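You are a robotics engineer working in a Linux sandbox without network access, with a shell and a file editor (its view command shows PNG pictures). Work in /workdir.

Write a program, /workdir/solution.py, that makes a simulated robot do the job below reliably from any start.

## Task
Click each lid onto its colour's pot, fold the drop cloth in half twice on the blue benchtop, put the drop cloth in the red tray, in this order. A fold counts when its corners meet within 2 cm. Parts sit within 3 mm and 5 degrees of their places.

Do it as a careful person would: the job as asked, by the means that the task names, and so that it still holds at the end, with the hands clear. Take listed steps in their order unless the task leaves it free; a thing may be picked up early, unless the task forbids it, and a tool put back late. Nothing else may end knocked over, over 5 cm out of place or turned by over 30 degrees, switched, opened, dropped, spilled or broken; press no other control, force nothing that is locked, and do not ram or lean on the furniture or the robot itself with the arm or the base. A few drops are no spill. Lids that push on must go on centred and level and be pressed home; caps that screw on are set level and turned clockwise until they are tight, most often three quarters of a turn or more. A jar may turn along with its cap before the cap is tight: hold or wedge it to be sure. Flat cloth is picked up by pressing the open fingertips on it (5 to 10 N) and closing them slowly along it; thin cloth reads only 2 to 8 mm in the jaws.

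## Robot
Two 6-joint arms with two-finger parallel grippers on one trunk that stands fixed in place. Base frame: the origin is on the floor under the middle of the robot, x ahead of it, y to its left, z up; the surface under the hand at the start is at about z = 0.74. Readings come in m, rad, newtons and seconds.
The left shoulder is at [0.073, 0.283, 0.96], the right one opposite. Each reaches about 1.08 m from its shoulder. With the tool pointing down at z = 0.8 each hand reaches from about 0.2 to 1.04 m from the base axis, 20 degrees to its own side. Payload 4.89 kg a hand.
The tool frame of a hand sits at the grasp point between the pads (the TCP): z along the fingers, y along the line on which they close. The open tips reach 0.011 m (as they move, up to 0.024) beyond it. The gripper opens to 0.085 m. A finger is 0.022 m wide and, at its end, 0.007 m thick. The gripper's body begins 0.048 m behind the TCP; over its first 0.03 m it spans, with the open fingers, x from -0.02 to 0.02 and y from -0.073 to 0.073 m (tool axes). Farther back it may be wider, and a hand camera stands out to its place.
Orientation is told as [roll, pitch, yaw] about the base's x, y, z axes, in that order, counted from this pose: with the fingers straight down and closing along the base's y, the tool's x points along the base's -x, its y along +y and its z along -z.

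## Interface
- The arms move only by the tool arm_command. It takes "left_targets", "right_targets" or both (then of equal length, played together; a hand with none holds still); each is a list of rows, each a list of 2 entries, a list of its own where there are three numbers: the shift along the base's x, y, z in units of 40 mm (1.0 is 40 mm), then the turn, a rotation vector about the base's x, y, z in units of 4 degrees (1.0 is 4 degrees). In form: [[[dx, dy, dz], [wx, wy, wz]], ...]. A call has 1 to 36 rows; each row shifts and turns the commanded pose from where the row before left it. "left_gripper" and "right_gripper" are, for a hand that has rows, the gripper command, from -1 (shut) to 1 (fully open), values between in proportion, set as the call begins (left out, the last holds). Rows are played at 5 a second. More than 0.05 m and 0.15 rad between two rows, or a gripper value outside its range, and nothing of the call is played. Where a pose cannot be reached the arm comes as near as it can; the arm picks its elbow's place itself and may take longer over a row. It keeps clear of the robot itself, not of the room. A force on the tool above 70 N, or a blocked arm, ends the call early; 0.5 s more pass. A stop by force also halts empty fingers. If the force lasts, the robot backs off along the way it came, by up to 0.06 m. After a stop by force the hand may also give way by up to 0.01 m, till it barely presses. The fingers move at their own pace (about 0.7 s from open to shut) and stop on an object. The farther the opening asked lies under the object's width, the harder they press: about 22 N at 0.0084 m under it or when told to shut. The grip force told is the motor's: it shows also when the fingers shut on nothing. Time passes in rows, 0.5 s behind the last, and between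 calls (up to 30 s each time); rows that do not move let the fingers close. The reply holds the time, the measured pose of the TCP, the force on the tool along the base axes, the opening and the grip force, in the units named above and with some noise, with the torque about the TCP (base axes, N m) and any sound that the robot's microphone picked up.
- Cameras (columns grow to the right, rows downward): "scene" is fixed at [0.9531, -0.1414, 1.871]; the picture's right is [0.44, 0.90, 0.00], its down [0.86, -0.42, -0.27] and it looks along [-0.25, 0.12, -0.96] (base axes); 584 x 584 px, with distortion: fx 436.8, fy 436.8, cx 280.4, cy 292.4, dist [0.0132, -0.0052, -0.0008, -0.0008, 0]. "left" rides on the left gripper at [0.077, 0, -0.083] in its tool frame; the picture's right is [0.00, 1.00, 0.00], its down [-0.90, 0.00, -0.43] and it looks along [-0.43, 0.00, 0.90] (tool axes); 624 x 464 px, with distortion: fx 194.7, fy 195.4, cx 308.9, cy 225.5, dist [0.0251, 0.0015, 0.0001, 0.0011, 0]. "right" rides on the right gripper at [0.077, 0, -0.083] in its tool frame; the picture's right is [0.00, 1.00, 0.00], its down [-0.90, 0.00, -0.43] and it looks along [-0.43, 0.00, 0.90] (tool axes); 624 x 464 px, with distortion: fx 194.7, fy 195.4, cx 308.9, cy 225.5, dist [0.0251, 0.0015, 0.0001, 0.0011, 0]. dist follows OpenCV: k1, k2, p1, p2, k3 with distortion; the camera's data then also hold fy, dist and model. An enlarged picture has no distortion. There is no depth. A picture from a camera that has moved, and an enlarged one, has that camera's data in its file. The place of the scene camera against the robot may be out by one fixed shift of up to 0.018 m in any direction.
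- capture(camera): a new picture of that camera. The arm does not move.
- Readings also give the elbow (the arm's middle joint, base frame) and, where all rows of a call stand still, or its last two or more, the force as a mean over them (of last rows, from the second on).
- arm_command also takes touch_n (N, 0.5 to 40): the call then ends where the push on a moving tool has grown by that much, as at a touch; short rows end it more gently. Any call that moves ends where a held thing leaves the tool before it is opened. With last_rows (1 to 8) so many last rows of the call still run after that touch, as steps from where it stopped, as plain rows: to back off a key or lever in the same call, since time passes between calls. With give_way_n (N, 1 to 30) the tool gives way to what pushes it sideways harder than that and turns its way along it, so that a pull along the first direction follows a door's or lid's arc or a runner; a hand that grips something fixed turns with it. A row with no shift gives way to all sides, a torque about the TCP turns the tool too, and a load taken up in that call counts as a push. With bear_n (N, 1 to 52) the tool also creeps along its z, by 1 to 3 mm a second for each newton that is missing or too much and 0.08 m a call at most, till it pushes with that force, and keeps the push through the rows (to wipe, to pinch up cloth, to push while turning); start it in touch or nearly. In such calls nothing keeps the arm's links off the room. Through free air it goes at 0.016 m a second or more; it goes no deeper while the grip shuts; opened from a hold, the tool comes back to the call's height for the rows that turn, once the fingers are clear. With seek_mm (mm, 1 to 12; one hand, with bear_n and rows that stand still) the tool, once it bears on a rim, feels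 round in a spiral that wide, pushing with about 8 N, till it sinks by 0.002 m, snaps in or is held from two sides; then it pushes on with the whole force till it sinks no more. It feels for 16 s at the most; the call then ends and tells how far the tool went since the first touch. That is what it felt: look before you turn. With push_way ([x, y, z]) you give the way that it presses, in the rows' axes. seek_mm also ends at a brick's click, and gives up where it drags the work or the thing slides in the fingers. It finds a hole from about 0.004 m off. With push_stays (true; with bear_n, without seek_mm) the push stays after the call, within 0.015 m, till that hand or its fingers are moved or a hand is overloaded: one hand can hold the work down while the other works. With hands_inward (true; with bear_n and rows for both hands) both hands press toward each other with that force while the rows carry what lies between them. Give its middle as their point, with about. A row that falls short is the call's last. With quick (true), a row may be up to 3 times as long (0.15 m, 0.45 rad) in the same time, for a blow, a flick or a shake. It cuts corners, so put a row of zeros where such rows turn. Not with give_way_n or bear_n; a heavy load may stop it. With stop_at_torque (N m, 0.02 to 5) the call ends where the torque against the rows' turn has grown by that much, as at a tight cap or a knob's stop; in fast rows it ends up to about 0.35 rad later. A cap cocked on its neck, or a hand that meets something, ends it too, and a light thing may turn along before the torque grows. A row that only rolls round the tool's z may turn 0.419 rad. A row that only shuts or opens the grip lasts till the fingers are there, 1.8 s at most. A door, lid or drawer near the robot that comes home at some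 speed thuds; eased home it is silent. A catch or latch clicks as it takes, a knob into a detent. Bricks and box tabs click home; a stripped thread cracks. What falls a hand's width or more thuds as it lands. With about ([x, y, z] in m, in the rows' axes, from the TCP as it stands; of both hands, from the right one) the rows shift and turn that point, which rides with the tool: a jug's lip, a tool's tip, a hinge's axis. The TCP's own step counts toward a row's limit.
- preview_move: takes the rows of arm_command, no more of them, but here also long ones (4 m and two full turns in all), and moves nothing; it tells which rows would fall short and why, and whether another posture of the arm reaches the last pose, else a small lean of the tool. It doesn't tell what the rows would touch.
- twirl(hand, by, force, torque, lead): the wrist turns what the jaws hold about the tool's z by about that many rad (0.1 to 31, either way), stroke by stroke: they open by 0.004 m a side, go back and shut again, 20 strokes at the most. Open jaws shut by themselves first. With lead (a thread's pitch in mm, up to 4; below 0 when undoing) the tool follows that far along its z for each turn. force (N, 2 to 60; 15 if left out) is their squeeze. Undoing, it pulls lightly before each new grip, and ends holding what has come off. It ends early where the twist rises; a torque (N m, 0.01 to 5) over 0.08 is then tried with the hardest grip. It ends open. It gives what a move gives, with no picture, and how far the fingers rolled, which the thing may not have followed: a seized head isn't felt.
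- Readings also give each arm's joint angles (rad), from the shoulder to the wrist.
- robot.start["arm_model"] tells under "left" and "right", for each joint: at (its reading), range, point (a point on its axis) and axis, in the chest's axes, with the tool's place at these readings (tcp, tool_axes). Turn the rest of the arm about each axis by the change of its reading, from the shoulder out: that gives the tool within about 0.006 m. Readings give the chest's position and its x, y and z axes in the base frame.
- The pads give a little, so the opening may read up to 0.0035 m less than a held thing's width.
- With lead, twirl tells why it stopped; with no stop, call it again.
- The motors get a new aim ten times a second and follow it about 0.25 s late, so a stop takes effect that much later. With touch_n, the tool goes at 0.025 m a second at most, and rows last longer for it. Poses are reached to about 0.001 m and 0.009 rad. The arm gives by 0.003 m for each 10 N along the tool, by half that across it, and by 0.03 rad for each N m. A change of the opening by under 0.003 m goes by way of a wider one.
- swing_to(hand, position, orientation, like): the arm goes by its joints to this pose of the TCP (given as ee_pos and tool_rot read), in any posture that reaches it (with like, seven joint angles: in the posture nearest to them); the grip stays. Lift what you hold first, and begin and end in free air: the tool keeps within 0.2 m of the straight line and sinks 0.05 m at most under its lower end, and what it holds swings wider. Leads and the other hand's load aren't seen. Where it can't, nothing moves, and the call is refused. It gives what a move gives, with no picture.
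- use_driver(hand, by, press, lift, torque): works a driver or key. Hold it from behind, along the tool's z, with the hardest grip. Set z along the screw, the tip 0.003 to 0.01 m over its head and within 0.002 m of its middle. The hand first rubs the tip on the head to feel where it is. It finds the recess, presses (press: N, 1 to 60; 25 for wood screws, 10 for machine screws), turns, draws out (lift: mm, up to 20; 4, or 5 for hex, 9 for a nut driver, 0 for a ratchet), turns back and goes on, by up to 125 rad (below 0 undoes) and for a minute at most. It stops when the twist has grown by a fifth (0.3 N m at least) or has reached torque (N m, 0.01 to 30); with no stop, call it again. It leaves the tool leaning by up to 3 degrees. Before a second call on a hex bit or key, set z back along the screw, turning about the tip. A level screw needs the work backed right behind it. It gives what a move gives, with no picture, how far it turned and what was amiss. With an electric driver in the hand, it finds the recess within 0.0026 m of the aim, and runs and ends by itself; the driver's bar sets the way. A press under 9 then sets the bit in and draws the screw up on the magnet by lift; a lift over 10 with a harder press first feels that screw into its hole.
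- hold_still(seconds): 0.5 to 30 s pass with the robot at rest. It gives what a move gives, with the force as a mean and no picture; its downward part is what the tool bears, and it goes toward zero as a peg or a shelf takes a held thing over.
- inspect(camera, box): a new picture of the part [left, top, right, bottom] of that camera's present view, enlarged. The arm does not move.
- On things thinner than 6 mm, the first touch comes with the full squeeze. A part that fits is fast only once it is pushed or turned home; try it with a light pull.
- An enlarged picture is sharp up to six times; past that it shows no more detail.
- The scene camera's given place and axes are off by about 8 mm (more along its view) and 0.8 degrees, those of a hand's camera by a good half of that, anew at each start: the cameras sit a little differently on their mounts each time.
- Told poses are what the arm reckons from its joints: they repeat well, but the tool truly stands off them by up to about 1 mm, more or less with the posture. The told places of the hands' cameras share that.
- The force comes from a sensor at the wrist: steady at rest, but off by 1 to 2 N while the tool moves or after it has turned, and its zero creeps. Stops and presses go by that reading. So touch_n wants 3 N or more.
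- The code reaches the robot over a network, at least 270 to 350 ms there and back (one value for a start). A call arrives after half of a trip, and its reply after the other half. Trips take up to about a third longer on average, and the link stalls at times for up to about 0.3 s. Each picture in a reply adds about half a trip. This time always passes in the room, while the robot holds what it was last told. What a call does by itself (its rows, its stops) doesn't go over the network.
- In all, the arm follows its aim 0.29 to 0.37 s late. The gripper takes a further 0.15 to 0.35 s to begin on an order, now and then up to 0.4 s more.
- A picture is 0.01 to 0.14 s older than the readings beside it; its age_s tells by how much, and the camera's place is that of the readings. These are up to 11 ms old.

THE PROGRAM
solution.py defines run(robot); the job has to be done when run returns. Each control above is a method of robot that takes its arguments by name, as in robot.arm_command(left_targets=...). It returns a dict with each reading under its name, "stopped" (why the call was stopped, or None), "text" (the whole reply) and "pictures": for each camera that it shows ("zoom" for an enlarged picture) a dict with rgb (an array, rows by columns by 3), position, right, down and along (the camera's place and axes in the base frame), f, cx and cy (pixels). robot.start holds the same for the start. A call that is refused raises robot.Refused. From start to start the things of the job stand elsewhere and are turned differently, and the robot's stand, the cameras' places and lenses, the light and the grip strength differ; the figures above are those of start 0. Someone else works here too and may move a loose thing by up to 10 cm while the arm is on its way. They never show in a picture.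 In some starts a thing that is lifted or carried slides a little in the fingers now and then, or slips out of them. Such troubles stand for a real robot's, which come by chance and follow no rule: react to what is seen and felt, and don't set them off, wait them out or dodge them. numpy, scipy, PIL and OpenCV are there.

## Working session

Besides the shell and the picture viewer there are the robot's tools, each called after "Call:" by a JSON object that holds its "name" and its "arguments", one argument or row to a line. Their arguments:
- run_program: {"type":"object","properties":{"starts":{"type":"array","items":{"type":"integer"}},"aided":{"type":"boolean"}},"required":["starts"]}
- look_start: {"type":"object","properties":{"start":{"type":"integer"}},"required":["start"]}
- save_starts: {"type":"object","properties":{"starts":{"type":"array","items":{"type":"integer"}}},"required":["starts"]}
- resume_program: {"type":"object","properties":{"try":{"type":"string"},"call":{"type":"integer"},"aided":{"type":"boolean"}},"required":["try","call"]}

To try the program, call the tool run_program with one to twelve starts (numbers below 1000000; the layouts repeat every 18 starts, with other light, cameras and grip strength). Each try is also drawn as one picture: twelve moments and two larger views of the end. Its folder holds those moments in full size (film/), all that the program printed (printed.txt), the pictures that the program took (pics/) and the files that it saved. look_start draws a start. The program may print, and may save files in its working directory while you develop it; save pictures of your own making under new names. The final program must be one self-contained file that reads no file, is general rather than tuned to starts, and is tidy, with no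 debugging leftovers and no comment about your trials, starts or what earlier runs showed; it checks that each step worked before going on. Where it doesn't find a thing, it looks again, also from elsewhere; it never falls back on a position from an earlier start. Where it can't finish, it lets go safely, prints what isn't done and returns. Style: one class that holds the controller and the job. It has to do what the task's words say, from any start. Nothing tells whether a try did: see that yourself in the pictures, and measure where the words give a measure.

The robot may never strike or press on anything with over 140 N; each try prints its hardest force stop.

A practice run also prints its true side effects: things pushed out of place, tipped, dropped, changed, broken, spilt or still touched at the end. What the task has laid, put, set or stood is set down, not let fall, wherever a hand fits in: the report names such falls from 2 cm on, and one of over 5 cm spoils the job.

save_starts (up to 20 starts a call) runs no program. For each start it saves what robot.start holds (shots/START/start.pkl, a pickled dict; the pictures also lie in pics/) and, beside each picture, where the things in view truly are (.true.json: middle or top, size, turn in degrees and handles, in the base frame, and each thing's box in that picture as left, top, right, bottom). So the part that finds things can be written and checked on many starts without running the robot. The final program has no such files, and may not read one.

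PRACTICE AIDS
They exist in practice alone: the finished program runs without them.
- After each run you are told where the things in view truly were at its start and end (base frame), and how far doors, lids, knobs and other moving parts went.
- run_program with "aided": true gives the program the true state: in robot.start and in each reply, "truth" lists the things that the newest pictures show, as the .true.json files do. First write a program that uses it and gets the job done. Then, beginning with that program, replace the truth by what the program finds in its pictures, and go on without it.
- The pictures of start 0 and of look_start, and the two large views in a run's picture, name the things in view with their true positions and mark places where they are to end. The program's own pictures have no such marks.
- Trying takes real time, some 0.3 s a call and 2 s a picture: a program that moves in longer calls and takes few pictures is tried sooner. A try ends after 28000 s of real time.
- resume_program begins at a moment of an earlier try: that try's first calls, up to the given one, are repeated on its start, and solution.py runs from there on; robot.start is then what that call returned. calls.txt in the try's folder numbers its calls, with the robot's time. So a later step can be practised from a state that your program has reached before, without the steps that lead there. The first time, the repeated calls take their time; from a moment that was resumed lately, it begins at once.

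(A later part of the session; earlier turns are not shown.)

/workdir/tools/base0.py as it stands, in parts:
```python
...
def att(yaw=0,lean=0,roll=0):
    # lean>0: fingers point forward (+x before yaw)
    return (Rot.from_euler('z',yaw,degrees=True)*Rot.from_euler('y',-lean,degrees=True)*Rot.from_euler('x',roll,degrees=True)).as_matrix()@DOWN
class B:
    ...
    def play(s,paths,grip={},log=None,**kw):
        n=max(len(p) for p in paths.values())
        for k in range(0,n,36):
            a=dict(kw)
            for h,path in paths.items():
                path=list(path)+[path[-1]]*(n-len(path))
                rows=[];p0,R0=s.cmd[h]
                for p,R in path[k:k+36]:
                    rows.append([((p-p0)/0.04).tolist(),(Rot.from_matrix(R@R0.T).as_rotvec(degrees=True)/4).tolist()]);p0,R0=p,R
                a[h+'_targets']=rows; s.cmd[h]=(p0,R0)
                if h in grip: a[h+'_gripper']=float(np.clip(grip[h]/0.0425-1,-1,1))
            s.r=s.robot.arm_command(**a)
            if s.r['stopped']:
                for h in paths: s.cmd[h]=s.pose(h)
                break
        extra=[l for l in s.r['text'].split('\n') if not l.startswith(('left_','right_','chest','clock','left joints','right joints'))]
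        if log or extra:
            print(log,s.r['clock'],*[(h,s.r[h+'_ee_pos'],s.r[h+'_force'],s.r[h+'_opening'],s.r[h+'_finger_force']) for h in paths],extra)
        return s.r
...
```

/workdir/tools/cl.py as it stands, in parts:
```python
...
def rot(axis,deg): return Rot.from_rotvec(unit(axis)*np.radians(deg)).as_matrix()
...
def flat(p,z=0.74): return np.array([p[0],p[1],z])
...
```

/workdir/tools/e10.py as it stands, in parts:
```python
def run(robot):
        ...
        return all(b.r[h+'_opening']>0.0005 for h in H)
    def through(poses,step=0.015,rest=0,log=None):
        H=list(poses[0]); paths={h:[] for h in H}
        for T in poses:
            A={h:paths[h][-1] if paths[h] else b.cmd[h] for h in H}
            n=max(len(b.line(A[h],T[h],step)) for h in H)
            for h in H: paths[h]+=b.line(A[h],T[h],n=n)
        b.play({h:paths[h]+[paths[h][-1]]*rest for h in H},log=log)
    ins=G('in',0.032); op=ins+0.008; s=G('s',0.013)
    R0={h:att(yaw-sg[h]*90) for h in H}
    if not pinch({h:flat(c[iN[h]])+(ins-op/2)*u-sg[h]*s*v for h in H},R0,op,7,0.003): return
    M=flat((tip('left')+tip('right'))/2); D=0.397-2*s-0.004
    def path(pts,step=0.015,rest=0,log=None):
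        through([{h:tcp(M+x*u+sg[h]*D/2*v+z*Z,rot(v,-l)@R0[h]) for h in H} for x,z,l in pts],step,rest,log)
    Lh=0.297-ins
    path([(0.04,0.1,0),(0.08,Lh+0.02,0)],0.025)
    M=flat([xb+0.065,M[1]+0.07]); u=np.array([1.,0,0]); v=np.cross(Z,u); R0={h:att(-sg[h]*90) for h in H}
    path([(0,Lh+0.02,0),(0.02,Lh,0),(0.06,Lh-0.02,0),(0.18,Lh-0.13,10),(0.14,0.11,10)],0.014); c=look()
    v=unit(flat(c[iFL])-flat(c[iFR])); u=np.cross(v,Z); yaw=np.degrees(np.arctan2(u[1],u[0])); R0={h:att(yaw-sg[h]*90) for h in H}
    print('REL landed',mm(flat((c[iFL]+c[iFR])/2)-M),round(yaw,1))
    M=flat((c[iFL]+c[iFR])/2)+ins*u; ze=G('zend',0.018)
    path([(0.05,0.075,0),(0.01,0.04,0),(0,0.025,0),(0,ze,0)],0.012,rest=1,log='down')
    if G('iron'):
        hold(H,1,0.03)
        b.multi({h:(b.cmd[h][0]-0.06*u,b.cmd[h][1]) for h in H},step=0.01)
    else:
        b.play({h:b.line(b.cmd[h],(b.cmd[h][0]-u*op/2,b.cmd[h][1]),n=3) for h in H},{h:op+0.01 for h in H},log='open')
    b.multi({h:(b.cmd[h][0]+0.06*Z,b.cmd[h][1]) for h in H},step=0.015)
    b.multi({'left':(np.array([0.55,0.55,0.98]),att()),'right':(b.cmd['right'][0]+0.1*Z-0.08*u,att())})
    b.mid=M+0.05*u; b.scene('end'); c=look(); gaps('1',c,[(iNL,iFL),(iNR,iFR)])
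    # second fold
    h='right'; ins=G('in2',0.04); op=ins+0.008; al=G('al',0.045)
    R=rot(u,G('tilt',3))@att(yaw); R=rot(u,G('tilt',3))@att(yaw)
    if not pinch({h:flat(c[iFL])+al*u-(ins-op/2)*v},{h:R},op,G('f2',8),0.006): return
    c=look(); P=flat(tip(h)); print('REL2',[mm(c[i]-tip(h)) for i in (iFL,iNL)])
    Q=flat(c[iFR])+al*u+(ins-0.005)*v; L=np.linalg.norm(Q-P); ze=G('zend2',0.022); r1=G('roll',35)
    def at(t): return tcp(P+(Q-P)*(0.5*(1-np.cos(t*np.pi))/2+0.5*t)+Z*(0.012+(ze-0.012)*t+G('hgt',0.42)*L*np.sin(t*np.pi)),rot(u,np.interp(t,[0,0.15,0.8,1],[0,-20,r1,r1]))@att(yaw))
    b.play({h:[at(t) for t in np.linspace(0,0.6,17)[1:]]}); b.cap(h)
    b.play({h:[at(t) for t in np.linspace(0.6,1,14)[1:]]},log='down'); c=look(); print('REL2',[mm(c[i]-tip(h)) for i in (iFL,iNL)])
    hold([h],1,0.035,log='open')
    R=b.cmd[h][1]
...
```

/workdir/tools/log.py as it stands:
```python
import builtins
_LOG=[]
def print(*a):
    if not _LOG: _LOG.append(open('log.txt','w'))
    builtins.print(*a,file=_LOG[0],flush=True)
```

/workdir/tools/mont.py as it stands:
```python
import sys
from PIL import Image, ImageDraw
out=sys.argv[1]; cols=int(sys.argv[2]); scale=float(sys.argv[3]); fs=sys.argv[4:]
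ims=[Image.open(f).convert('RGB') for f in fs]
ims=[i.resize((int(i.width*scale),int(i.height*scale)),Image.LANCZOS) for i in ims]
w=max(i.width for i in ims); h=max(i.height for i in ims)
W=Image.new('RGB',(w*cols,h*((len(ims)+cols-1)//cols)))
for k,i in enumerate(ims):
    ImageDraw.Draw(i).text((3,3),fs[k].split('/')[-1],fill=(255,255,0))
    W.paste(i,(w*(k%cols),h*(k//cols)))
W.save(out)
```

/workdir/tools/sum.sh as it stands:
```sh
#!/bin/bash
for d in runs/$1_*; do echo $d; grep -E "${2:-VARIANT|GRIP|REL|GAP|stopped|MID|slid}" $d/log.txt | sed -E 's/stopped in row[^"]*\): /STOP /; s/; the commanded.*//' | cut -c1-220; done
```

View /workdir/runs/013_start1/film.png

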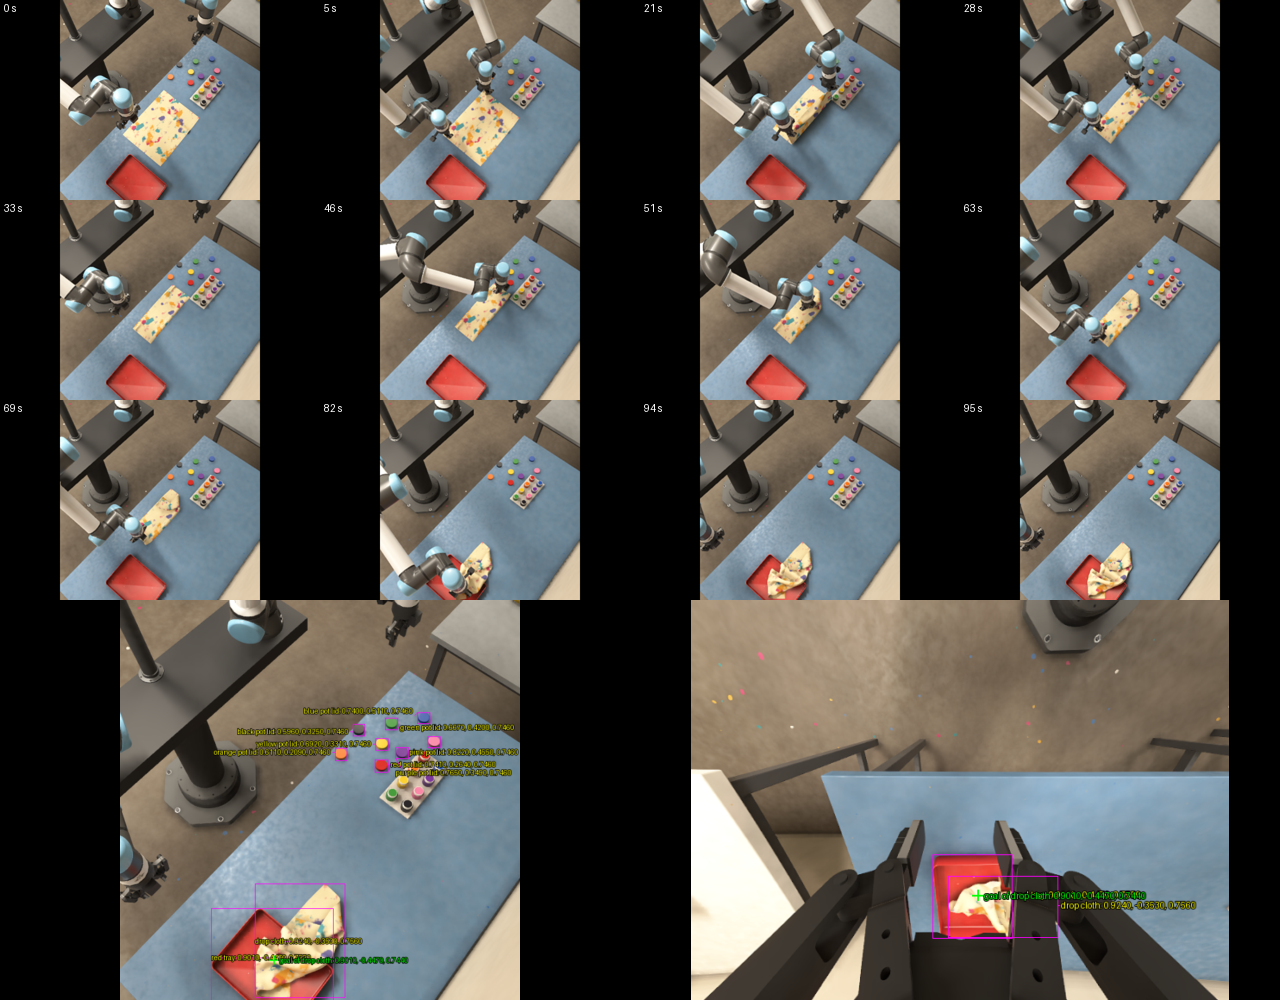

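```bash
cd /workdir && python3 - <<'EOF'
s=open('tools/base0.py').read()
s=s.replace("if s.r['stopped']:\n","if s.r['stopped'] or 'out of reach' in s.r['text']:\n")
open('tools/base0.py','w').write(s)
s=open('tools/e10.py').read()
s=s.replace("R=rot(u,G('tilt',3))@att(yaw); R=rot(u,G('tilt',3))@att(yaw)","R=rot(u,-G('tilt',3))@att(yaw)")
s=s.replace("[0,0.15,0.8,1],[0,-20,r1,r1]","[0,0.3,0.8,1],[0,0,r1,r1]")
s=s.replace("ins=G('in',0.032)","ins=G('in',0.036)").replace("M=flat((c[iFL]+c[iFR])/2)+ins*u","M=flat((c[iFL]+c[iFR])/2)+(ins-0.009)*u")
s=s.replace("M[1]+0.07]","M[1]+0.05]")
open('tools/e10.py','w').write(s)
EOF
sed -i 's/VARIANT|GRIP|REL|GAP|stopped|MID|slid/VARIANT|GRIP|REL|GAP|stopped|MID|slid|reach/' tools/sum.sh
cat tools/log.py tools/base0.py tools/cl.py tools/e10.py > solution.py
cat > tools/queue.json <<'EOF'
[{"al":0.02,"al3":0.015},
{"al":0.045,"tilt":0},
{"al":0.07,"al3":0.05},
{"al":0.045,"roll":0,"al3":0.015},
{"al":0.045,"in2":0.05,"tilt":4},
{"al":0.07,"in2":0.033,"roll":45,"al3":0.07,"in3":0.04}]
EOF
```

```text
(no output)
```

Call:
{"name": "run_program", "arguments": {
  "starts": [1,19,37,55,73,91],
  "aided": true
}}

```text
start 1: the program ran to its end; ended at 96 s after 45 calls; force stops 0; side effects: none; picture: runs/014_start1/film.png
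truly, at the start (base frame, m): red pot lid middle [0.741, 0.264, 0.746], turned 4.0 degrees; orange pot lid middle [0.611, 0.209, 0.746], turned -29.0 degrees; yellow pot lid middle [0.692, 0.331, 0.746], turned -31.0 degrees; green pot lid middle [0.667, 0.42, 0.746], turned -95.0 degrees; blue pot lid middle [0.74, 0.511, 0.746], turned -67.0 degrees; purple pot lid middle [0.765, 0.349, 0.746], turned -170.0 degrees; pink pot lid middle [0.822, 0.455, 0.746], turned 171.0 degrees; black pot lid middle [0.596, 0.325, 0.746], turned -121.0 degrees; drop cloth middle [0.79, -0.09, 0.741], its own corners [[0.638, 0.107, 0.741], [0.643, -0.29, 0.741], [0.94, -0.283, 0.741], [0.935, 0.105, 0.741]], 100% lying open; blue benchtop top [0.935, -0.05, 0.74], turned 0.0 degrees; cloth tray top [0.901, -0.447, 0.744], turned -88.0 degrees; paint pot set middle [0.865, 0.285, 0.758], turned -90.0 degrees; red tray middle [0.901, -0.447, 0.755], turned -88.0 degrees
truly, at the end (base frame, m): red pot lid middle [0.741, 0.264, 0.746], turned 4.0 degrees; orange pot lid middle [0.611, 0.209, 0.746], turned -29.0 degrees; yellow pot lid middle [0.692, 0.331, 0.746], turned -31.0 degrees; green pot lid middle [0.667, 0.42, 0.746], turned -95.0 degrees; blue pot lid middle [0.74, 0.511, 0.746], turned -67.0 degrees; purple pot lid middle [0.765, 0.349, 0.746], turned -170.0 degrees; pink pot lid middle [0.822, 0.455, 0.746], turned 171.0 degrees; black pot lid middle [0.596, 0.325, 0.746], turned -121.0 degrees; drop cloth middle [0.923, -0.404, 0.76], its own corners [[0.815, -0.375, 0.759], [0.827, -0.386, 0.745], [0.961, -0.319, 0.753], [0.807, -0.387, 0.77]], 23% lying open; blue benchtop top [0.935, -0.05, 0.74], turned 0.0 degrees; cloth tray top [0.901, -0.447, 0.744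], turned -88.0 degrees; red tray middle [0.901, -0.447, 0.755], turned -88.0 degrees

start 19: the program ran to its end; ended at 100 s after 45 calls; force stops 0; side effects: none; picture: runs/014_start19/film.png
truly, at the start (base frame, m): red pot lid middle [0.741, 0.264, 0.746], turned 4.0 degrees; orange pot lid middle [0.611, 0.209, 0.746], turned -29.0 degrees; yellow pot lid middle [0.692, 0.331, 0.746], turned -31.0 degrees; green pot lid middle [0.667, 0.42, 0.746], turned -95.0 degrees; blue pot lid middle [0.74, 0.511, 0.746], turned -67.0 degrees; purple pot lid middle [0.765, 0.349, 0.746], turned -170.0 degrees; pink pot lid middle [0.822, 0.455, 0.746], turned 171.0 degrees; black pot lid middle [0.596, 0.325, 0.746], turned -121.0 degrees; drop cloth middle [0.79, -0.09, 0.741], its own corners [[0.638, 0.107, 0.741], [0.643, -0.29, 0.741], [0.94, -0.283, 0.741], [0.935, 0.105, 0.741]], 100% lying open; blue benchtop top [0.935, -0.05, 0.74], turned 0.0 degrees; cloth tray top [0.901, -0.447, 0.744], turned -88.0 degrees; paint pot set middle [0.865, 0.285, 0.758], turned -90.0 degrees
truly, at the end (base frame, m): red pot lid middle [0.741, 0.264, 0.746], turned 4.0 degrees; orange pot lid middle [0.611, 0.209, 0.746], turned -29.0 degrees; yellow pot lid middle [0.692, 0.331, 0.746], turned -31.0 degrees; green pot lid middle [0.667, 0.42, 0.746], turned -95.0 degrees; blue pot lid middle [0.74, 0.511, 0.746], turned -67.0 degrees; purple pot lid middle [0.765, 0.349, 0.746], turned -170.0 degrees; pink pot lid middle [0.822, 0.455, 0.746], turned 171.0 degrees; black pot lid middle [0.596, 0.325, 0.746], turned -121.0 degrees; drop cloth middle [0.903, -0.426, 0.752], its own corners [[0.794, -0.388, 0.745], [0.806, -0.382, 0.746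], [0.807, -0.385, 0.745], [0.801, -0.392, 0.748]], 23% lying open; blue benchtop top [0.935, -0.05, 0.74], turned 0.0 degrees; cloth tray top [0.901, -0.447, 0.744], turned -88.0 degrees; red tray middle [0.901, -0.447, 0.755], turned -88.0 degrees

start 37: the program ran to its end; ended at 98 s after 45 calls; force stops 0; side effects: none; picture: runs/014_start37/film.png
truly, at the start (base frame, m): red pot lid middle [0.741, 0.264, 0.746], turned 4.0 degrees; orange pot lid middle [0.611, 0.209, 0.746], turned -29.0 degrees; yellow pot lid middle [0.692, 0.331, 0.746], turned -31.0 degrees; green pot lid middle [0.667, 0.42, 0.746], turned -95.0 degrees; blue pot lid middle [0.74, 0.511, 0.746], turned -67.0 degrees; purple pot lid middle [0.765, 0.349, 0.746], turned -170.0 degrees; pink pot lid middle [0.822, 0.455, 0.746], turned 171.0 degrees; black pot lid middle [0.596, 0.325, 0.746], turned -121.0 degrees; drop cloth middle [0.79, -0.09, 0.741], its own corners [[0.638, 0.107, 0.741], [0.643, -0.29, 0.741], [0.94, -0.283, 0.741], [0.935, 0.105, 0.741]], 100% lying open; blue benchtop top [0.935, -0.05, 0.74], turned 0.0 degrees; cloth tray top [0.901, -0.447, 0.744], turned -88.0 degrees; paint pot set middle [0.865, 0.285, 0.758], turned -90.0 degrees
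truly, at the end (base frame, m): red pot lid middle [0.741, 0.264, 0.746], turned 4.0 degrees; orange pot lid middle [0.611, 0.209, 0.746], turned -29.0 degrees; yellow pot lid middle [0.692, 0.331, 0.746], turned -31.0 degrees; green pot lid middle [0.667, 0.42, 0.746], turned -95.0 degrees; blue pot lid middle [0.74, 0.511, 0.746], turned -67.0 degrees; purple pot lid middle [0.765, 0.349, 0.746], turned -170.0 degrees; pink pot lid middle [0.822, 0.455, 0.746], turned 171.0 degrees; black pot lid middle [0.596, 0.325, 0.746], turned -121.0 degrees; drop cloth middle [0.888, -0.44, 0.749], its own corners [[0.783, -0.39, 0.759], [0.784, -0.381, 0.745], [0.785, -0.385, 0.745], [0.79, -0.385, 0.76]], 26% lying open; blue benchtop top [0.935, -0.05, 0.74], turned 0.0 degrees; cloth tray top [0.901, -0.447, 0.744], turned -88.0 degrees; red tray middle [0.901, -0.447, 0.755], turned -88.0 degrees

start 55: the program ran to its end; ended at 102 s after 45 calls; force stops 0; side effects: none; picture: runs/014_start55/film.png
truly, at the start (base frame, m): red pot lid middle [0.741, 0.264, 0.746], turned 4.0 degrees; orange pot lid middle [0.611, 0.209, 0.746], turned -29.0 degrees; yellow pot lid middle [0.692, 0.331, 0.746], turned -31.0 degrees; green pot lid middle [0.667, 0.42, 0.746], turned -95.0 degrees; blue pot lid middle [0.74, 0.511, 0.746], turned -67.0 degrees; purple pot lid middle [0.765, 0.349, 0.746], turned -170.0 degrees; pink pot lid middle [0.822, 0.455, 0.746], turned 171.0 degrees; black pot lid middle [0.596, 0.325, 0.746], turned -121.0 degrees; drop cloth middle [0.79, -0.09, 0.741], its own corners [[0.638, 0.107, 0.741], [0.643, -0.29, 0.741], [0.94, -0.283, 0.741], [0.935, 0.105, 0.741]], 100% lying open; blue benchtop top [0.935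, -0.05, 0.74], turned 0.0 degrees; cloth tray top [0.901, -0.447, 0.744], turned -88.0 degrees; paint pot set middle [0.865, 0.285, 0.758], turned -90.0 degrees; red tray middle [0.901, -0.447, 0.755], turned -88.0 degrees
truly, at the end (base frame, m): red pot lid middle [0.741, 0.264, 0.746], turned 4.0 degrees; orange pot lid middle [0.611, 0.209, 0.746], turned -29.0 degrees; yellow pot lid middle [0.692, 0.331, 0.746], turned -31.0 degrees; green pot lid middle [0.667, 0.42, 0.746], turned -95.0 degrees; blue pot lid middle [0.74, 0.511, 0.746], turned -67.0 degrees; purple pot lid middle [0.765, 0.349, 0.746], turned -170.0 degrees; pink pot lid middle [0.822, 0.455, 0.746], turned 171.0 degrees; black pot lid middle [0.596, 0.325, 0.746], turned -121.0 degrees; drop cloth middle [0.915, -0.412, 0.754], its own corners [[0.807, -0.371, 0.764], [0.821, -0.378, 0.749], [0.83, -0.38, 0.745], [0.85, -0.368, 0.791]], 23% lying open; blue benchtop top [0.935, -0.05, 0.74], turned 0.0 degrees; cloth tray top [0.901, -0.447, 0.744], turned -88.0 degrees; red tray middle [0.901, -0.447, 0.755], turned -88.0 degrees

start 73: the program ran to its end; ended at 102 s after 45 calls; force stops 0; side effects: none; picture: runs/014_start73/film.png
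truly, at the start (base frame, m): red pot lid middle [0.741, 0.264, 0.746], turned 4.0 degrees; orange pot lid middle [0.611, 0.209, 0.746], turned -29.0 degrees; yellow pot lid middle [0.692, 0.331, 0.746], turned -31.0 degrees; green pot lid middle [0.667, 0.42, 0.746], turned -95.0 degrees; blue pot lid middle [0.74, 0.511, 0.746], turned -67.0 degrees; purple pot lid middle [0.765, 0.349, 0.746], turned -170.0 degrees; pink pot lid middle [0.822, 0.455, 0.746], turned 171.0 degrees; black pot lid middle [0.596, 0.325, 0.746], turned -121.0 degrees; drop cloth middle [0.79, -0.09, 0.741], its own corners [[0.638, 0.107, 0.741], [0.643, -0.29, 0.741], [0.94, -0.283, 0.741], [0.935, 0.105, 0.741]], 100% lying open; blue benchtop top [0.935, -0.05, 0.74], turned 0.0 degrees; cloth tray top [0.901, -0.447, 0.744], turned -88.0 degrees
truly, at the end (base frame, m): red pot lid middle [0.741, 0.264, 0.746], turned 4.0 degrees; orange pot lid middle [0.611, 0.209, 0.746], turned -29.0 degrees; yellow pot lid middle [0.692, 0.331, 0.746], turned -31.0 degrees; green pot lid middle [0.667, 0.42, 0.746], turned -95.0 degrees; blue pot lid middle [0.74, 0.511, 0.746], turned -67.0 degrees; purple pot lid middle [0.765, 0.349, 0.746], turned -170.0 degrees; pink pot lid middle [0.822, 0.455, 0.746], turned 171.0 degrees; black pot lid middle [0.596, 0.325, 0.746], turned -121.0 degrees; drop cloth middle [0.899, -0.427, 0.75], its own corners [[0.792, -0.38, 0.745], [0.804, -0.374, 0.746], [0.807, -0.38, 0.745], [0.834, -0.388, 0.778]], 24% lying open; blue benchtop top [0.935, -0.05, 0.74], turned 0.0 degrees; cloth tray top [0.901, -0.447, 0.744], turned -88.0 degrees; red tray middle [0.901, -0.447, 0.755], turned -88.0 degrees

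start 91: the program ran to its end; ended at 11 s after 5 calls; force stops 0; side effects: drop cloth is still touched; picture: runs/014_start91/film.png
truly, at the start (base frame, m): red pot lid middle [0.741, 0.264, 0.746], turned 4.0 degrees; orange pot lid middle [0.611, 0.209, 0.746], turned -29.0 degrees; yellow pot lid middle [0.692, 0.331, 0.746], turned -31.0 degrees; green pot lid middle [0.667, 0.42, 0.746], turned -95.0 degrees; blue pot lid middle [0.74, 0.511, 0.746], turned -67.0 degrees; purple pot lid middle [0.765, 0.349, 0.746], turned -170.0 degrees; pink pot lid middle [0.822, 0.455, 0.746], turned 171.0 degrees; black pot lid middle [0.596, 0.325, 0.746], turned -121.0 degrees; drop cloth middle [0.79, -0.09, 0.741], its own corners [[0.638, 0.107, 0.741], [0.643, -0.29, 0.741], [0.94, -0.283, 0.741], [0.935, 0.105, 0.741]], 100% lying open; blue benchtop top [0.935, -0.05, 0.74], turned 0.0 degrees; cloth tray top [0.901, -0.447, 0.744], turned -88.0 degrees; paint pot set middle [0.865, 0.285, 0.758], turned -90.0 degrees
truly, at the end (base frame, m): red pot lid middle [0.741, 0.264, 0.746], turned 4.0 degrees; orange pot lid middle [0.611, 0.209, 0.746], turned -29.0 degrees; yellow pot lid middle [0.692, 0.331, 0.746], turned -31.0 degrees; green pot lid middle [0.667, 0.42, 0.746], turned -95.0 degrees; blue pot lid middle [0.74, 0.511, 0.746], turned -67.0 degrees; purple pot lid middle [0.765, 0.349, 0.746], turned -170.0 degrees; pink pot lid middle [0.822, 0.455, 0.746], turned 171.0 degrees; black pot lid middle [0.596, 0.325, 0.746], turned -121.0 degrees; drop cloth middle [0.783, -0.084, 0.741], its own corners [[0.652, 0.106, 0.75], [0.643, -0.291, 0.741], [0.94, -0.274, 0.741], [0.916, 0.122, 0.741]], 99% lying open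; blue benchtop top [0.935, -0.05, 0.74], turned 0.0 degrees; cloth tray top [0.901, -0.447, 0.744], turned -88.0 degrees; paint pot set middle [0.865, 0.285, 0.758], turned -90.0 degrees; red tray middle [0.901, -0.447, 0.755], turned -88.0 degrees
```

```bash
cd /workdir && bash tools/sum.sh 014; for s in 1 19 37 55 73 91; do ls runs/014_start$s/pics/*.png | tail -n 8 | sed -n '1p;2p;3p;7p'; done | tr '\n' ' ' > /tmp/l; python3 tools/mont.py /tmp/m.png 4 0.5 $(cat /tmp/l)
```

```text
runs/014_start1
VARIANT {'al': 0.045, 'in2': 0.05, 'tilt': 4} 22:54:17
GRIP [('left', 0.0029, 5.4), ('right', 0.0023, 22.1)]
REL landed [5, -2, 0] 0.4
GAP 1 [[5, -3, 2], [5, 0, 3]] 0.755 0.51 22:55:52
GRIP [('right', 0.0057, 22.0)]
REL2 [[-38, 17, 11], [-46, 13, 17]]
REL2 [[-39, 7, 17], [-48, 0, 17]]
GAP 2 [[-3, 1, 1], [-2, 3, 9], [2, 8, 13]] 0.761 0.26 22:57:04
GRIP [('right', 0.0031, 22.0)]
REL3 [[-63, -17, -209], [-21, -13, 8], [-26, -11, 22], [-17, 0, 38]]
GAP 3 [[62, -136, -8], [51, -148, 6], [63, -156, 17]] 0.782 0.23 22:58:46
MID [-42, 23, 20]
runs/014_start19
VARIANT {'al': 0.045, 'roll': 0, 'al3': 0.015} 22:54:16
GRIP [('left', 0.0026, 30.4), ('right', 0.0026, 30.5)]
REL landed [4, -1, 0] 0.1
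GAP 1 [[7, -1, 2], [4, 1, 2]] 0.754 0.52 22:55:48
GRIP [('right', 0.0051, 30.6)]
REL2 [[-36, 16, 12], [-41, 15, 17]]
REL2 [[-36, 16, 13], [-42, 13, 16]]
GAP 2 [[-4, 1, 1], [-1, -17, 6], [-1, -12, 11]] 0.758 0.26 22:57:00
GRIP [('right', 0.0077, 28.9)]
REL3 [[-16, -2, -3], [-20, -3, -1], [-10, -4, -3], [-8, -3, 7]]
GAP 3 [[-3, -1, 1], [3, -13, 0], [7, -6, 3]] 0.775 0.23 22:59:11
MID [-21, 3, 12]
runs/014_start37
VARIANT {'al': 0.07, 'in2': 0.033, 'roll': 45, 'al3': 0.07, 'in3': 0.04} 22:54:17
GRIP [('left', 0.0023, 32.9), ('right', 0.0023, 32.8)]
REL landed [2, 0, 0] -0.3
GAP 1 [[6, -1, 2], [4, 0, 3]] 0.754 0.51 22:55:48
GRIP [('right', 0.0049, 32.9)]
REL2 [[-59, 27, -1], [-58, 25, 3]]
REL2 [[-64, 13, 17], [-66, -19, 17]]
GAP 2 [[-4, 1, 1], [8, -11, 15], [2, -4, 15]] 0.763 0.26 22:57:09
GRIP [('right', 0.0081, 18.9)]
REL3 [[-52, -34, -6], [-57, -34, 1], [-61, -20, 35], [-67, -8, 38]]
GAP 3 [[-4, -1, 0], [5, -2, 14], [0, 5, 15]] 0.774 0.26 22:59:13
MID [-7, -13, 9]
runs/014_start55
VARIANT {'al': 0.02, 'al3': 0.015} 22:54:16
GRIP [('left', 0.0025, 25.2), ('right', 0.0025, 25.5)]
REL landed [4, -3, 0] 1.0
GAP 1 [[4, -1, 2], [4, 1, 3]] 0.754 0.51 22:55:45
GRIP [('right', 0.0047, 17.5)]
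REL2 [[-18, 2, -1], [-11, 2, 18]]
REL2 [[-18, 4, -1], [-11, -9, 13]]
GAP 2 [[-3, 1, 0], [-5, 2, 13], [-6, 19, 17]] 0.769 0.26 22:57:11
GRIP [('right', 0.0096, 24.5)]
REL3 [[-15, -4, -3], [-18, -4, 3], [-20, -3, 34], [-12, 4, 35]]
GAP 3 [[-2, -9, 4], [-10, -23, 19], [-11, 20, 46]] 0.791 0.23 22:59:09
MID [-34, 15, 14]
runs/014_start73
VARIANT {'al': 0.045, 'tilt': 0} 22:54:16
GRIP [('left', 0.0025, 33.6), ('right', 0.0025, 33.9)]
REL landed [5, -1, 0] 0.6
GAP 1 [[4, -1, 2], [3, 1, 3]] 0.754 0.51 22:55:49
GRIP [('right', 0.0029, 34.3)]
REL2 [[-35, 15, -8], [-27, 13, 22]]
REL2 [[-26, 25, 9], [-30, -16, 24]]
GAP 2 [[-5, 2, 0], [11, -29, 3], [4, 47, 40]] 0.782 0.26 22:57:06
GRIP [('right', 0.0076, 24.2)]
REL3 [[-28, -2, -3], [-31, -10, 2], [-25, -12, -4], [-15, 2, 21]]
GAP 3 [[-6, -3, 1], [-1, -15, 0], [9, 27, 33]] 0.784 0.24 22:59:22
MID [-20, -1, 10]
runs/014_start91
VARIANT {'al': 0.07, 'al3': 0.05} 22:54:16
GRIP [('left', 0.0024, 22.9), ('right', 0.0, 18.5)]
```

View /tmp/m.png

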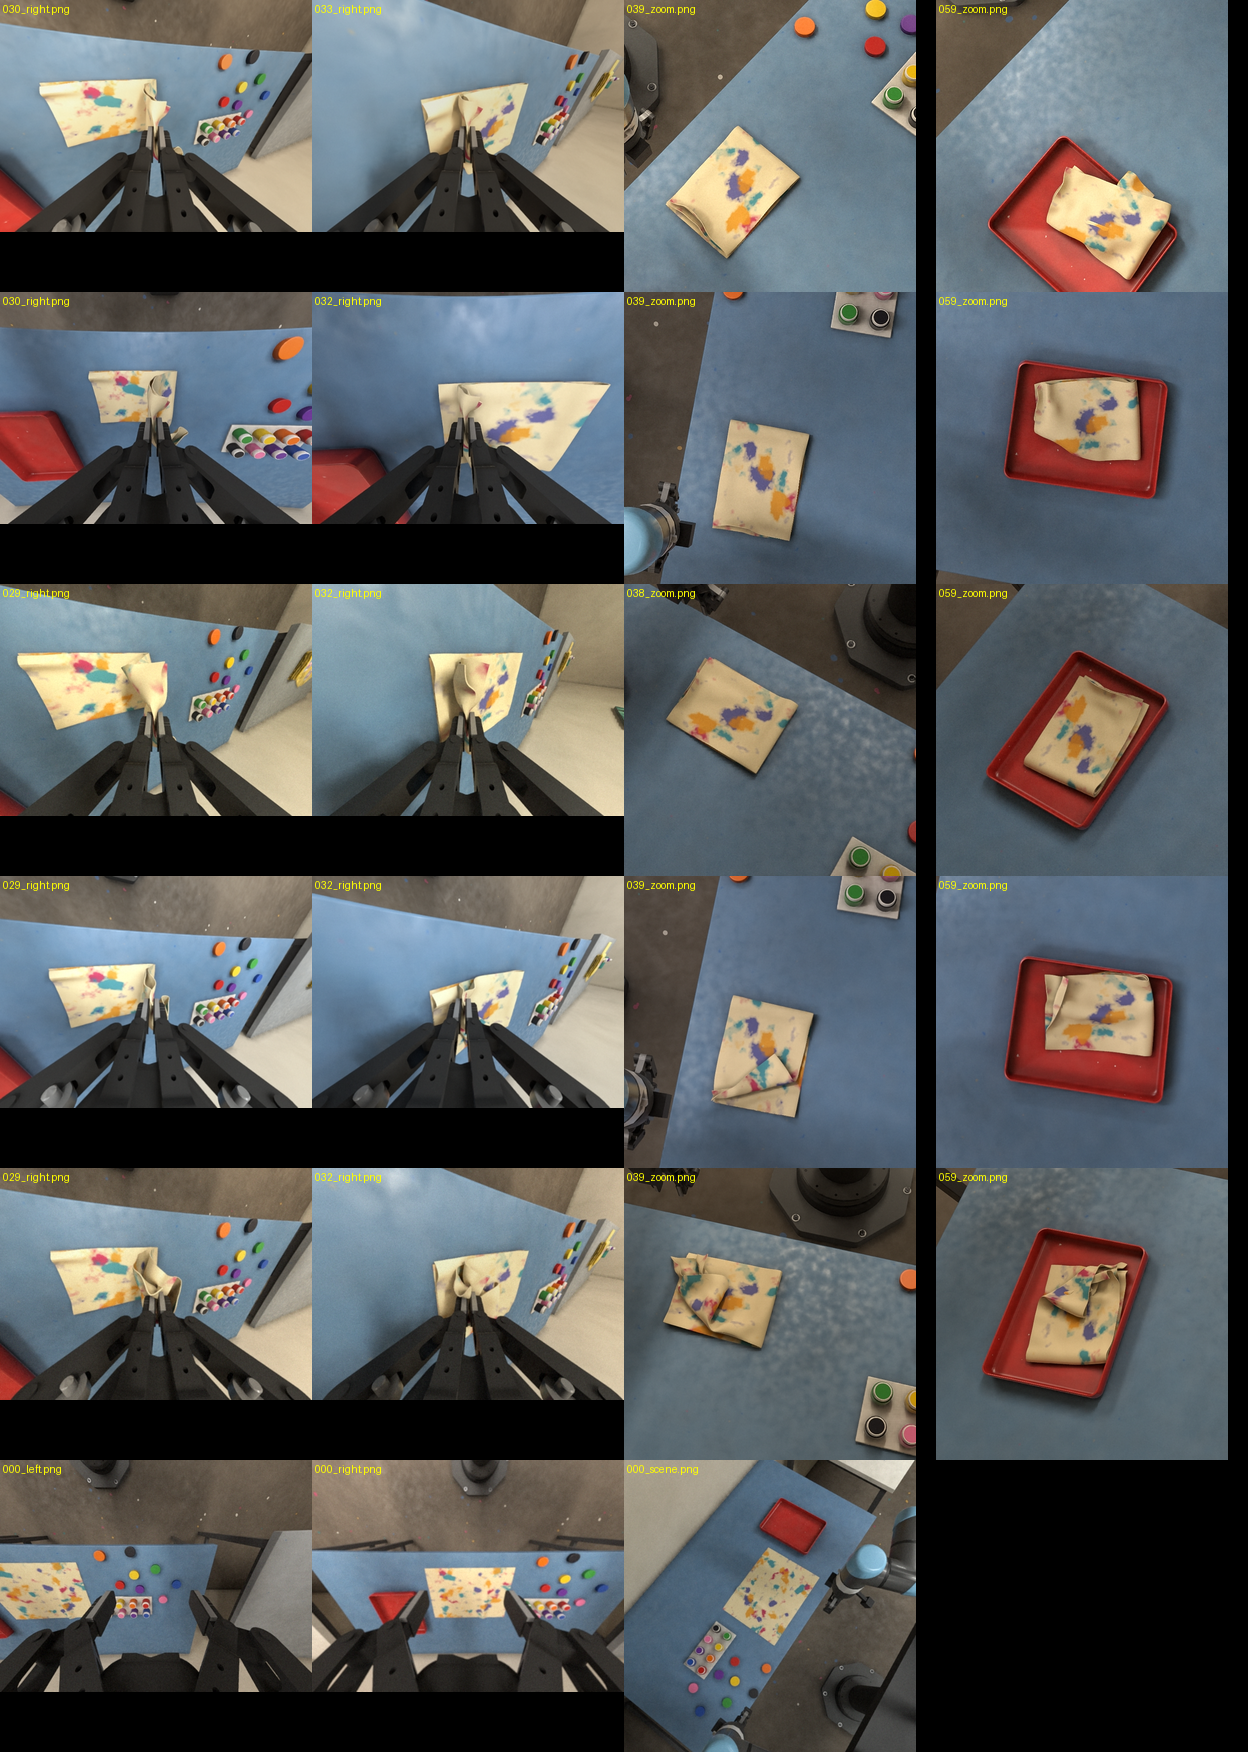

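```bash
cd /workdir && head -6 runs/014_start91/log.txt runs/013_start91/log.txt runs/013_start55/log.txt runs/014_start55/log.txt | cut -c1-300; for s in 1 19 37 73; do echo $s; grep -E "^(above|bear|close|lift)" runs/014_start$s/log.txt | tail -8 | cut -c1-200; done
```

```text
==> runs/014_start91/log.txt <==
VARIANT {'al': 0.07, 'al3': 0.05} 22:54:16
above 5.8 ('left', [0.6527, 0.0941, 0.7675], [3.2, 0.4, -0.9], 0.044, 0.1) ('right', [0.6564, -0.2762, 0.7675], [4.7, 3.8, 6.6], 0.044, 0.0) []
bear 7.5 ('left', [0.6542, 0.0941, 0.7624], [3.8, 0.3, 9.0], 0.0451, 2.0) ('right', [0.6563, -0.2762, 0.7676], [4.6, 4.2, 6.9], 0.044, 0.0) []
close 9.5 ('left', [0.6534, 0.094, 0.7655], [4.7, 0.9, 6.3], 0.0024, 22.9) ('right', [0.6559, -0.2763, 0.7671], [4.5, 4.1, 6.8], 0.0, 18.6) []
lift 11.3 ('left', [0.6525, 0.0939, 0.7742], [3.1, 0.5, -0.6], 0.0024, 22.9) ('right', [0.6558, -0.2763, 0.7792], [4.8, 4.4, 6.4], 0.0, 18.5) []
GRIP [('left', 0.0024, 22.9), ('right', 0.0, 18.5)]

==> runs/013_start91/log.txt <==
VARIANT {'al': 0.045, 'in2': 0.03, 'in': 0.026, 'zend': 0.012} 22:47:36
above 5.8 ('left', [0.6477, 0.0942, 0.7675], [3.0, 0.4, -0.6], 0.0343, 0.1) ('right', [0.6512, -0.2763, 0.7673], [5.2, 4.0, 6.6], 0.0343, 0.1) []
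bear 7.4 ('left', [0.6487, 0.0939, 0.7638], [3.6, 1.5, 10.4], 0.0356, 1.7) ('right', [0.6511, -0.2763, 0.7674], [4.5, 4.2, 6.9], 0.0343, 0.0) []
close 9.5 ('left', [0.6483, 0.0935, 0.7654], [4.5, 0.6, 8.4], 0.002, 24.0) ('right', [0.651, -0.2763, 0.7674], [4.3, 4.2, 6.8], 0.0, 17.2) []
lift 11.3 ('left', [0.6474, 0.0939, 0.7739], [3.1, 0.5, -0.7], 0.002, 23.7) ('right', [0.6508, -0.2762, 0.7788], [4.9, 4.3, 6.4], 0.0, 17.6) []
GRIP [('left', 0.002, 23.7), ('right', 0.0, 17.6)]

==> runs/013_start55/log.txt <==
VARIANT {'al': 0.07, 'in': 0.026, 'al3': 0.05} 22:47:34
above 5.5 ('left', [0.6464, 0.0938, 0.7668], [0.2, 2.0, 1.3], 0.0335, 0.0) ('right', [0.6523, -0.2766, 0.7675], [1.5, 0.0, -1.6], 0.0344, 0.0) []
bear 7.1 ('left', [0.6464, 0.0939, 0.7646], [-0.6, 1.9, 5.7], 0.0341, 0.1) ('right', [0.6542, -0.2767, 0.7639], [2.0, -0.3, 8.8], 0.0357, 2.0) []
close 9.1 ('left', [0.6468, 0.0937, 0.7654], [-0.7, 2.0, 7.6], 0.0, 20.8) ('right', [0.653, -0.2764, 0.7656], [2.5, 0.4, 6.3], 0.0, 21.0) []
lift 10.7 ('left', [0.6462, 0.0942, 0.7704], [-0.1, 2.0, 1.2], 0.0, 21.1) ('right', [0.6521, -0.2767, 0.7691], [1.0, -0.1, -1.7], 0.0, 21.3) ['stopped in row 4 (left hand): the held thing left the tool; the commanded pose is now the measured one']
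GRIP [('left', 0.0, 21.1), ('right', 0.0, 21.3)]

==> runs/014_start55/log.txt <==
VARIANT {'al': 0.02, 'al3': 0.015} 22:54:16
above 5.5 ('left', [0.6519, 0.0937, 0.7667], [0.0, 1.7, 1.3], 0.0443, 0.1) ('right', [0.6578, -0.2771, 0.768], [1.3, 0.0, -1.7], 0.044, 0.1) []
bear 7.1 ('left', [0.6522, 0.0938, 0.7634], [-0.5, 1.5, 3.8], 0.0443, 0.1) ('right', [0.659, -0.277, 0.7627], [2.0, 0.2, 8.0], 0.0453, 1.9) []
close 9.3 ('left', [0.6522, 0.0937, 0.7656], [0.1, 1.9, 7.3], 0.0025, 25.6) ('right', [0.6586, -0.277, 0.7656], [1.2, 0.1, 7.1], 0.0025, 26.7) []
lift 11.1 ('left', [0.6516, 0.0938, 0.7746], [0.0, 1.7, 0.9], 0.0025, 25.2) ('right', [0.6574, -0.2771, 0.7732], [1.2, -0.3, -2.0], 0.0025, 25.5) []
GRIP [('left', 0.0025, 25.2), ('right', 0.0025, 25.5)]
1
above 39.5 ('right', [0.6995, 0.1372, 0.7701], [-0.3, 0.5, 0.5], 0.058, 0.2) []
bear 41.0 ('right', [0.6996, 0.1373, 0.7612], [1.2, 0.0, 2.0], 0.058, 0.5) []
close 42.9 ('right', [0.6996, 0.1375, 0.7653], [0.0, 0.9, 8.5], 0.0057, 21.7) []
lift 44.6 ('right', [0.6987, 0.137, 0.7736], [0.0, 0.1, 0.1], 0.0057, 22.0) []
above 65.0 ('right', [0.6844, -0.2141, 0.7758], [0.1, 0.6, 0.3], 0.0619, 0.1) []
bear 66.5 ('right', [0.6844, -0.2142, 0.7648], [-0.3, -0.5, 0.3], 0.0619, 0.1) []
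close 68.4 ('right', [0.6853, -0.2132, 0.7693], [-0.9, 2.5, 12.8], 0.0036, 21.9) []
lift 70.1 ('right', [0.6843, -0.2141, 0.7755], [0.0, 0.0, 0.9], 0.0031, 22.0) []
19
above 41.0 ('right', [0.6981, 0.1417, 0.7707], [-0.2, -0.4, 0.3], 0.048, 0.2) []
bear 42.5 ('right', [0.6981, 0.1422, 0.7626], [-0.9, -0.6, 5.1], 0.0483, 0.9) []
close 44.7 ('right', [0.6977, 0.142, 0.7662], [0.6, 1.1, 7.9], 0.0051, 31.1) []
lift 46.4 ('right', [0.6977, 0.142, 0.7734], [-0.1, -0.3, -0.3], 0.0051, 30.6) []
above 67.1 ('right', [0.6687, -0.2086, 0.7767], [0.2, 0.1, -0.1], 0.0621, 0.1) []
bear 68.7 ('right', [0.6687, -0.2086, 0.7648], [0.1, -0.2, 0.2], 0.0621, 0.1) []
close 71.5 ('right', [0.6701, -0.2085, 0.7681], [-0.2, 0.5, 10.2], 0.0077, 29.8) []
lift 73.2 ('right', [0.6687, -0.2088, 0.7759], [0.1, 0.4, -0.4], 0.0077, 28.9) []
37
above 39.0 ('right', [0.7223, 0.1437, 0.7705], [-0.5, 0.0, -0.4], 0.0415, 0.1) []
bear 40.6 ('right', [0.7223, 0.1442, 0.7634], [-2.4, -0.3, 5.9], 0.0415, 0.5) []
close 42.7 ('right', [0.7232, 0.1441, 0.7657], [0.2, -0.5, 8.3], 0.0049, 32.7) []
lift 44.4 ('right', [0.722, 0.1436, 0.7724], [-0.3, 0.2, -0.5], 0.0049, 32.9) []
above 65.6 ('right', [0.7204, -0.2125, 0.7761], [0.3, 0.0, 0.3], 0.0525, 0.0) []
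bear 67.1 ('right', [0.7199, -0.2127, 0.7649], [-0.6, 0.2, 0.3], 0.0525, 0.1) []
close 69.5 ('right', [0.7213, -0.2121, 0.7673], [-0.7, 1.2, 9.8], 0.0084, 20.0) []
lift 71.2 ('right', [0.7201, -0.2125, 0.7749], [-0.4, -0.1, -0.4], 0.0081, 18.9) []
73
above 40.3 ('right', [0.6966, 0.1383, 0.7702], [0.1, -0.5, -0.1], 0.0479, 0.0) []
bear 41.9 ('right', [0.697, 0.1387, 0.7629], [-0.9, -0.3, 4.7], 0.0482, 0.8) []
close 44.9 ('right', [0.6974, 0.1383, 0.766], [-0.9, -1.1, 8.6], 0.0029, 33.9) []
lift 46.7 ('right', [0.6968, 0.1385, 0.7734], [0.3, -0.1, -0.3], 0.0029, 34.3) []
above 68.0 ('right', [0.6864, -0.195, 0.7764], [0.1, -0.3, 0.3], 0.0616, 0.1) []
bear 69.6 ('right', [0.6862, -0.195, 0.7652], [0.4, -0.1, 0.1], 0.0616, 0.2) []
close 73.0 ('right', [0.688, -0.1952, 0.7682], [2.0, -1.0, 11.1], 0.0097, 31.2) []
lift 74.8 ('right', [0.6864, -0.1955, 0.7754], [0.5, 0.1, 1.9], 0.0076, 24.2) []
```

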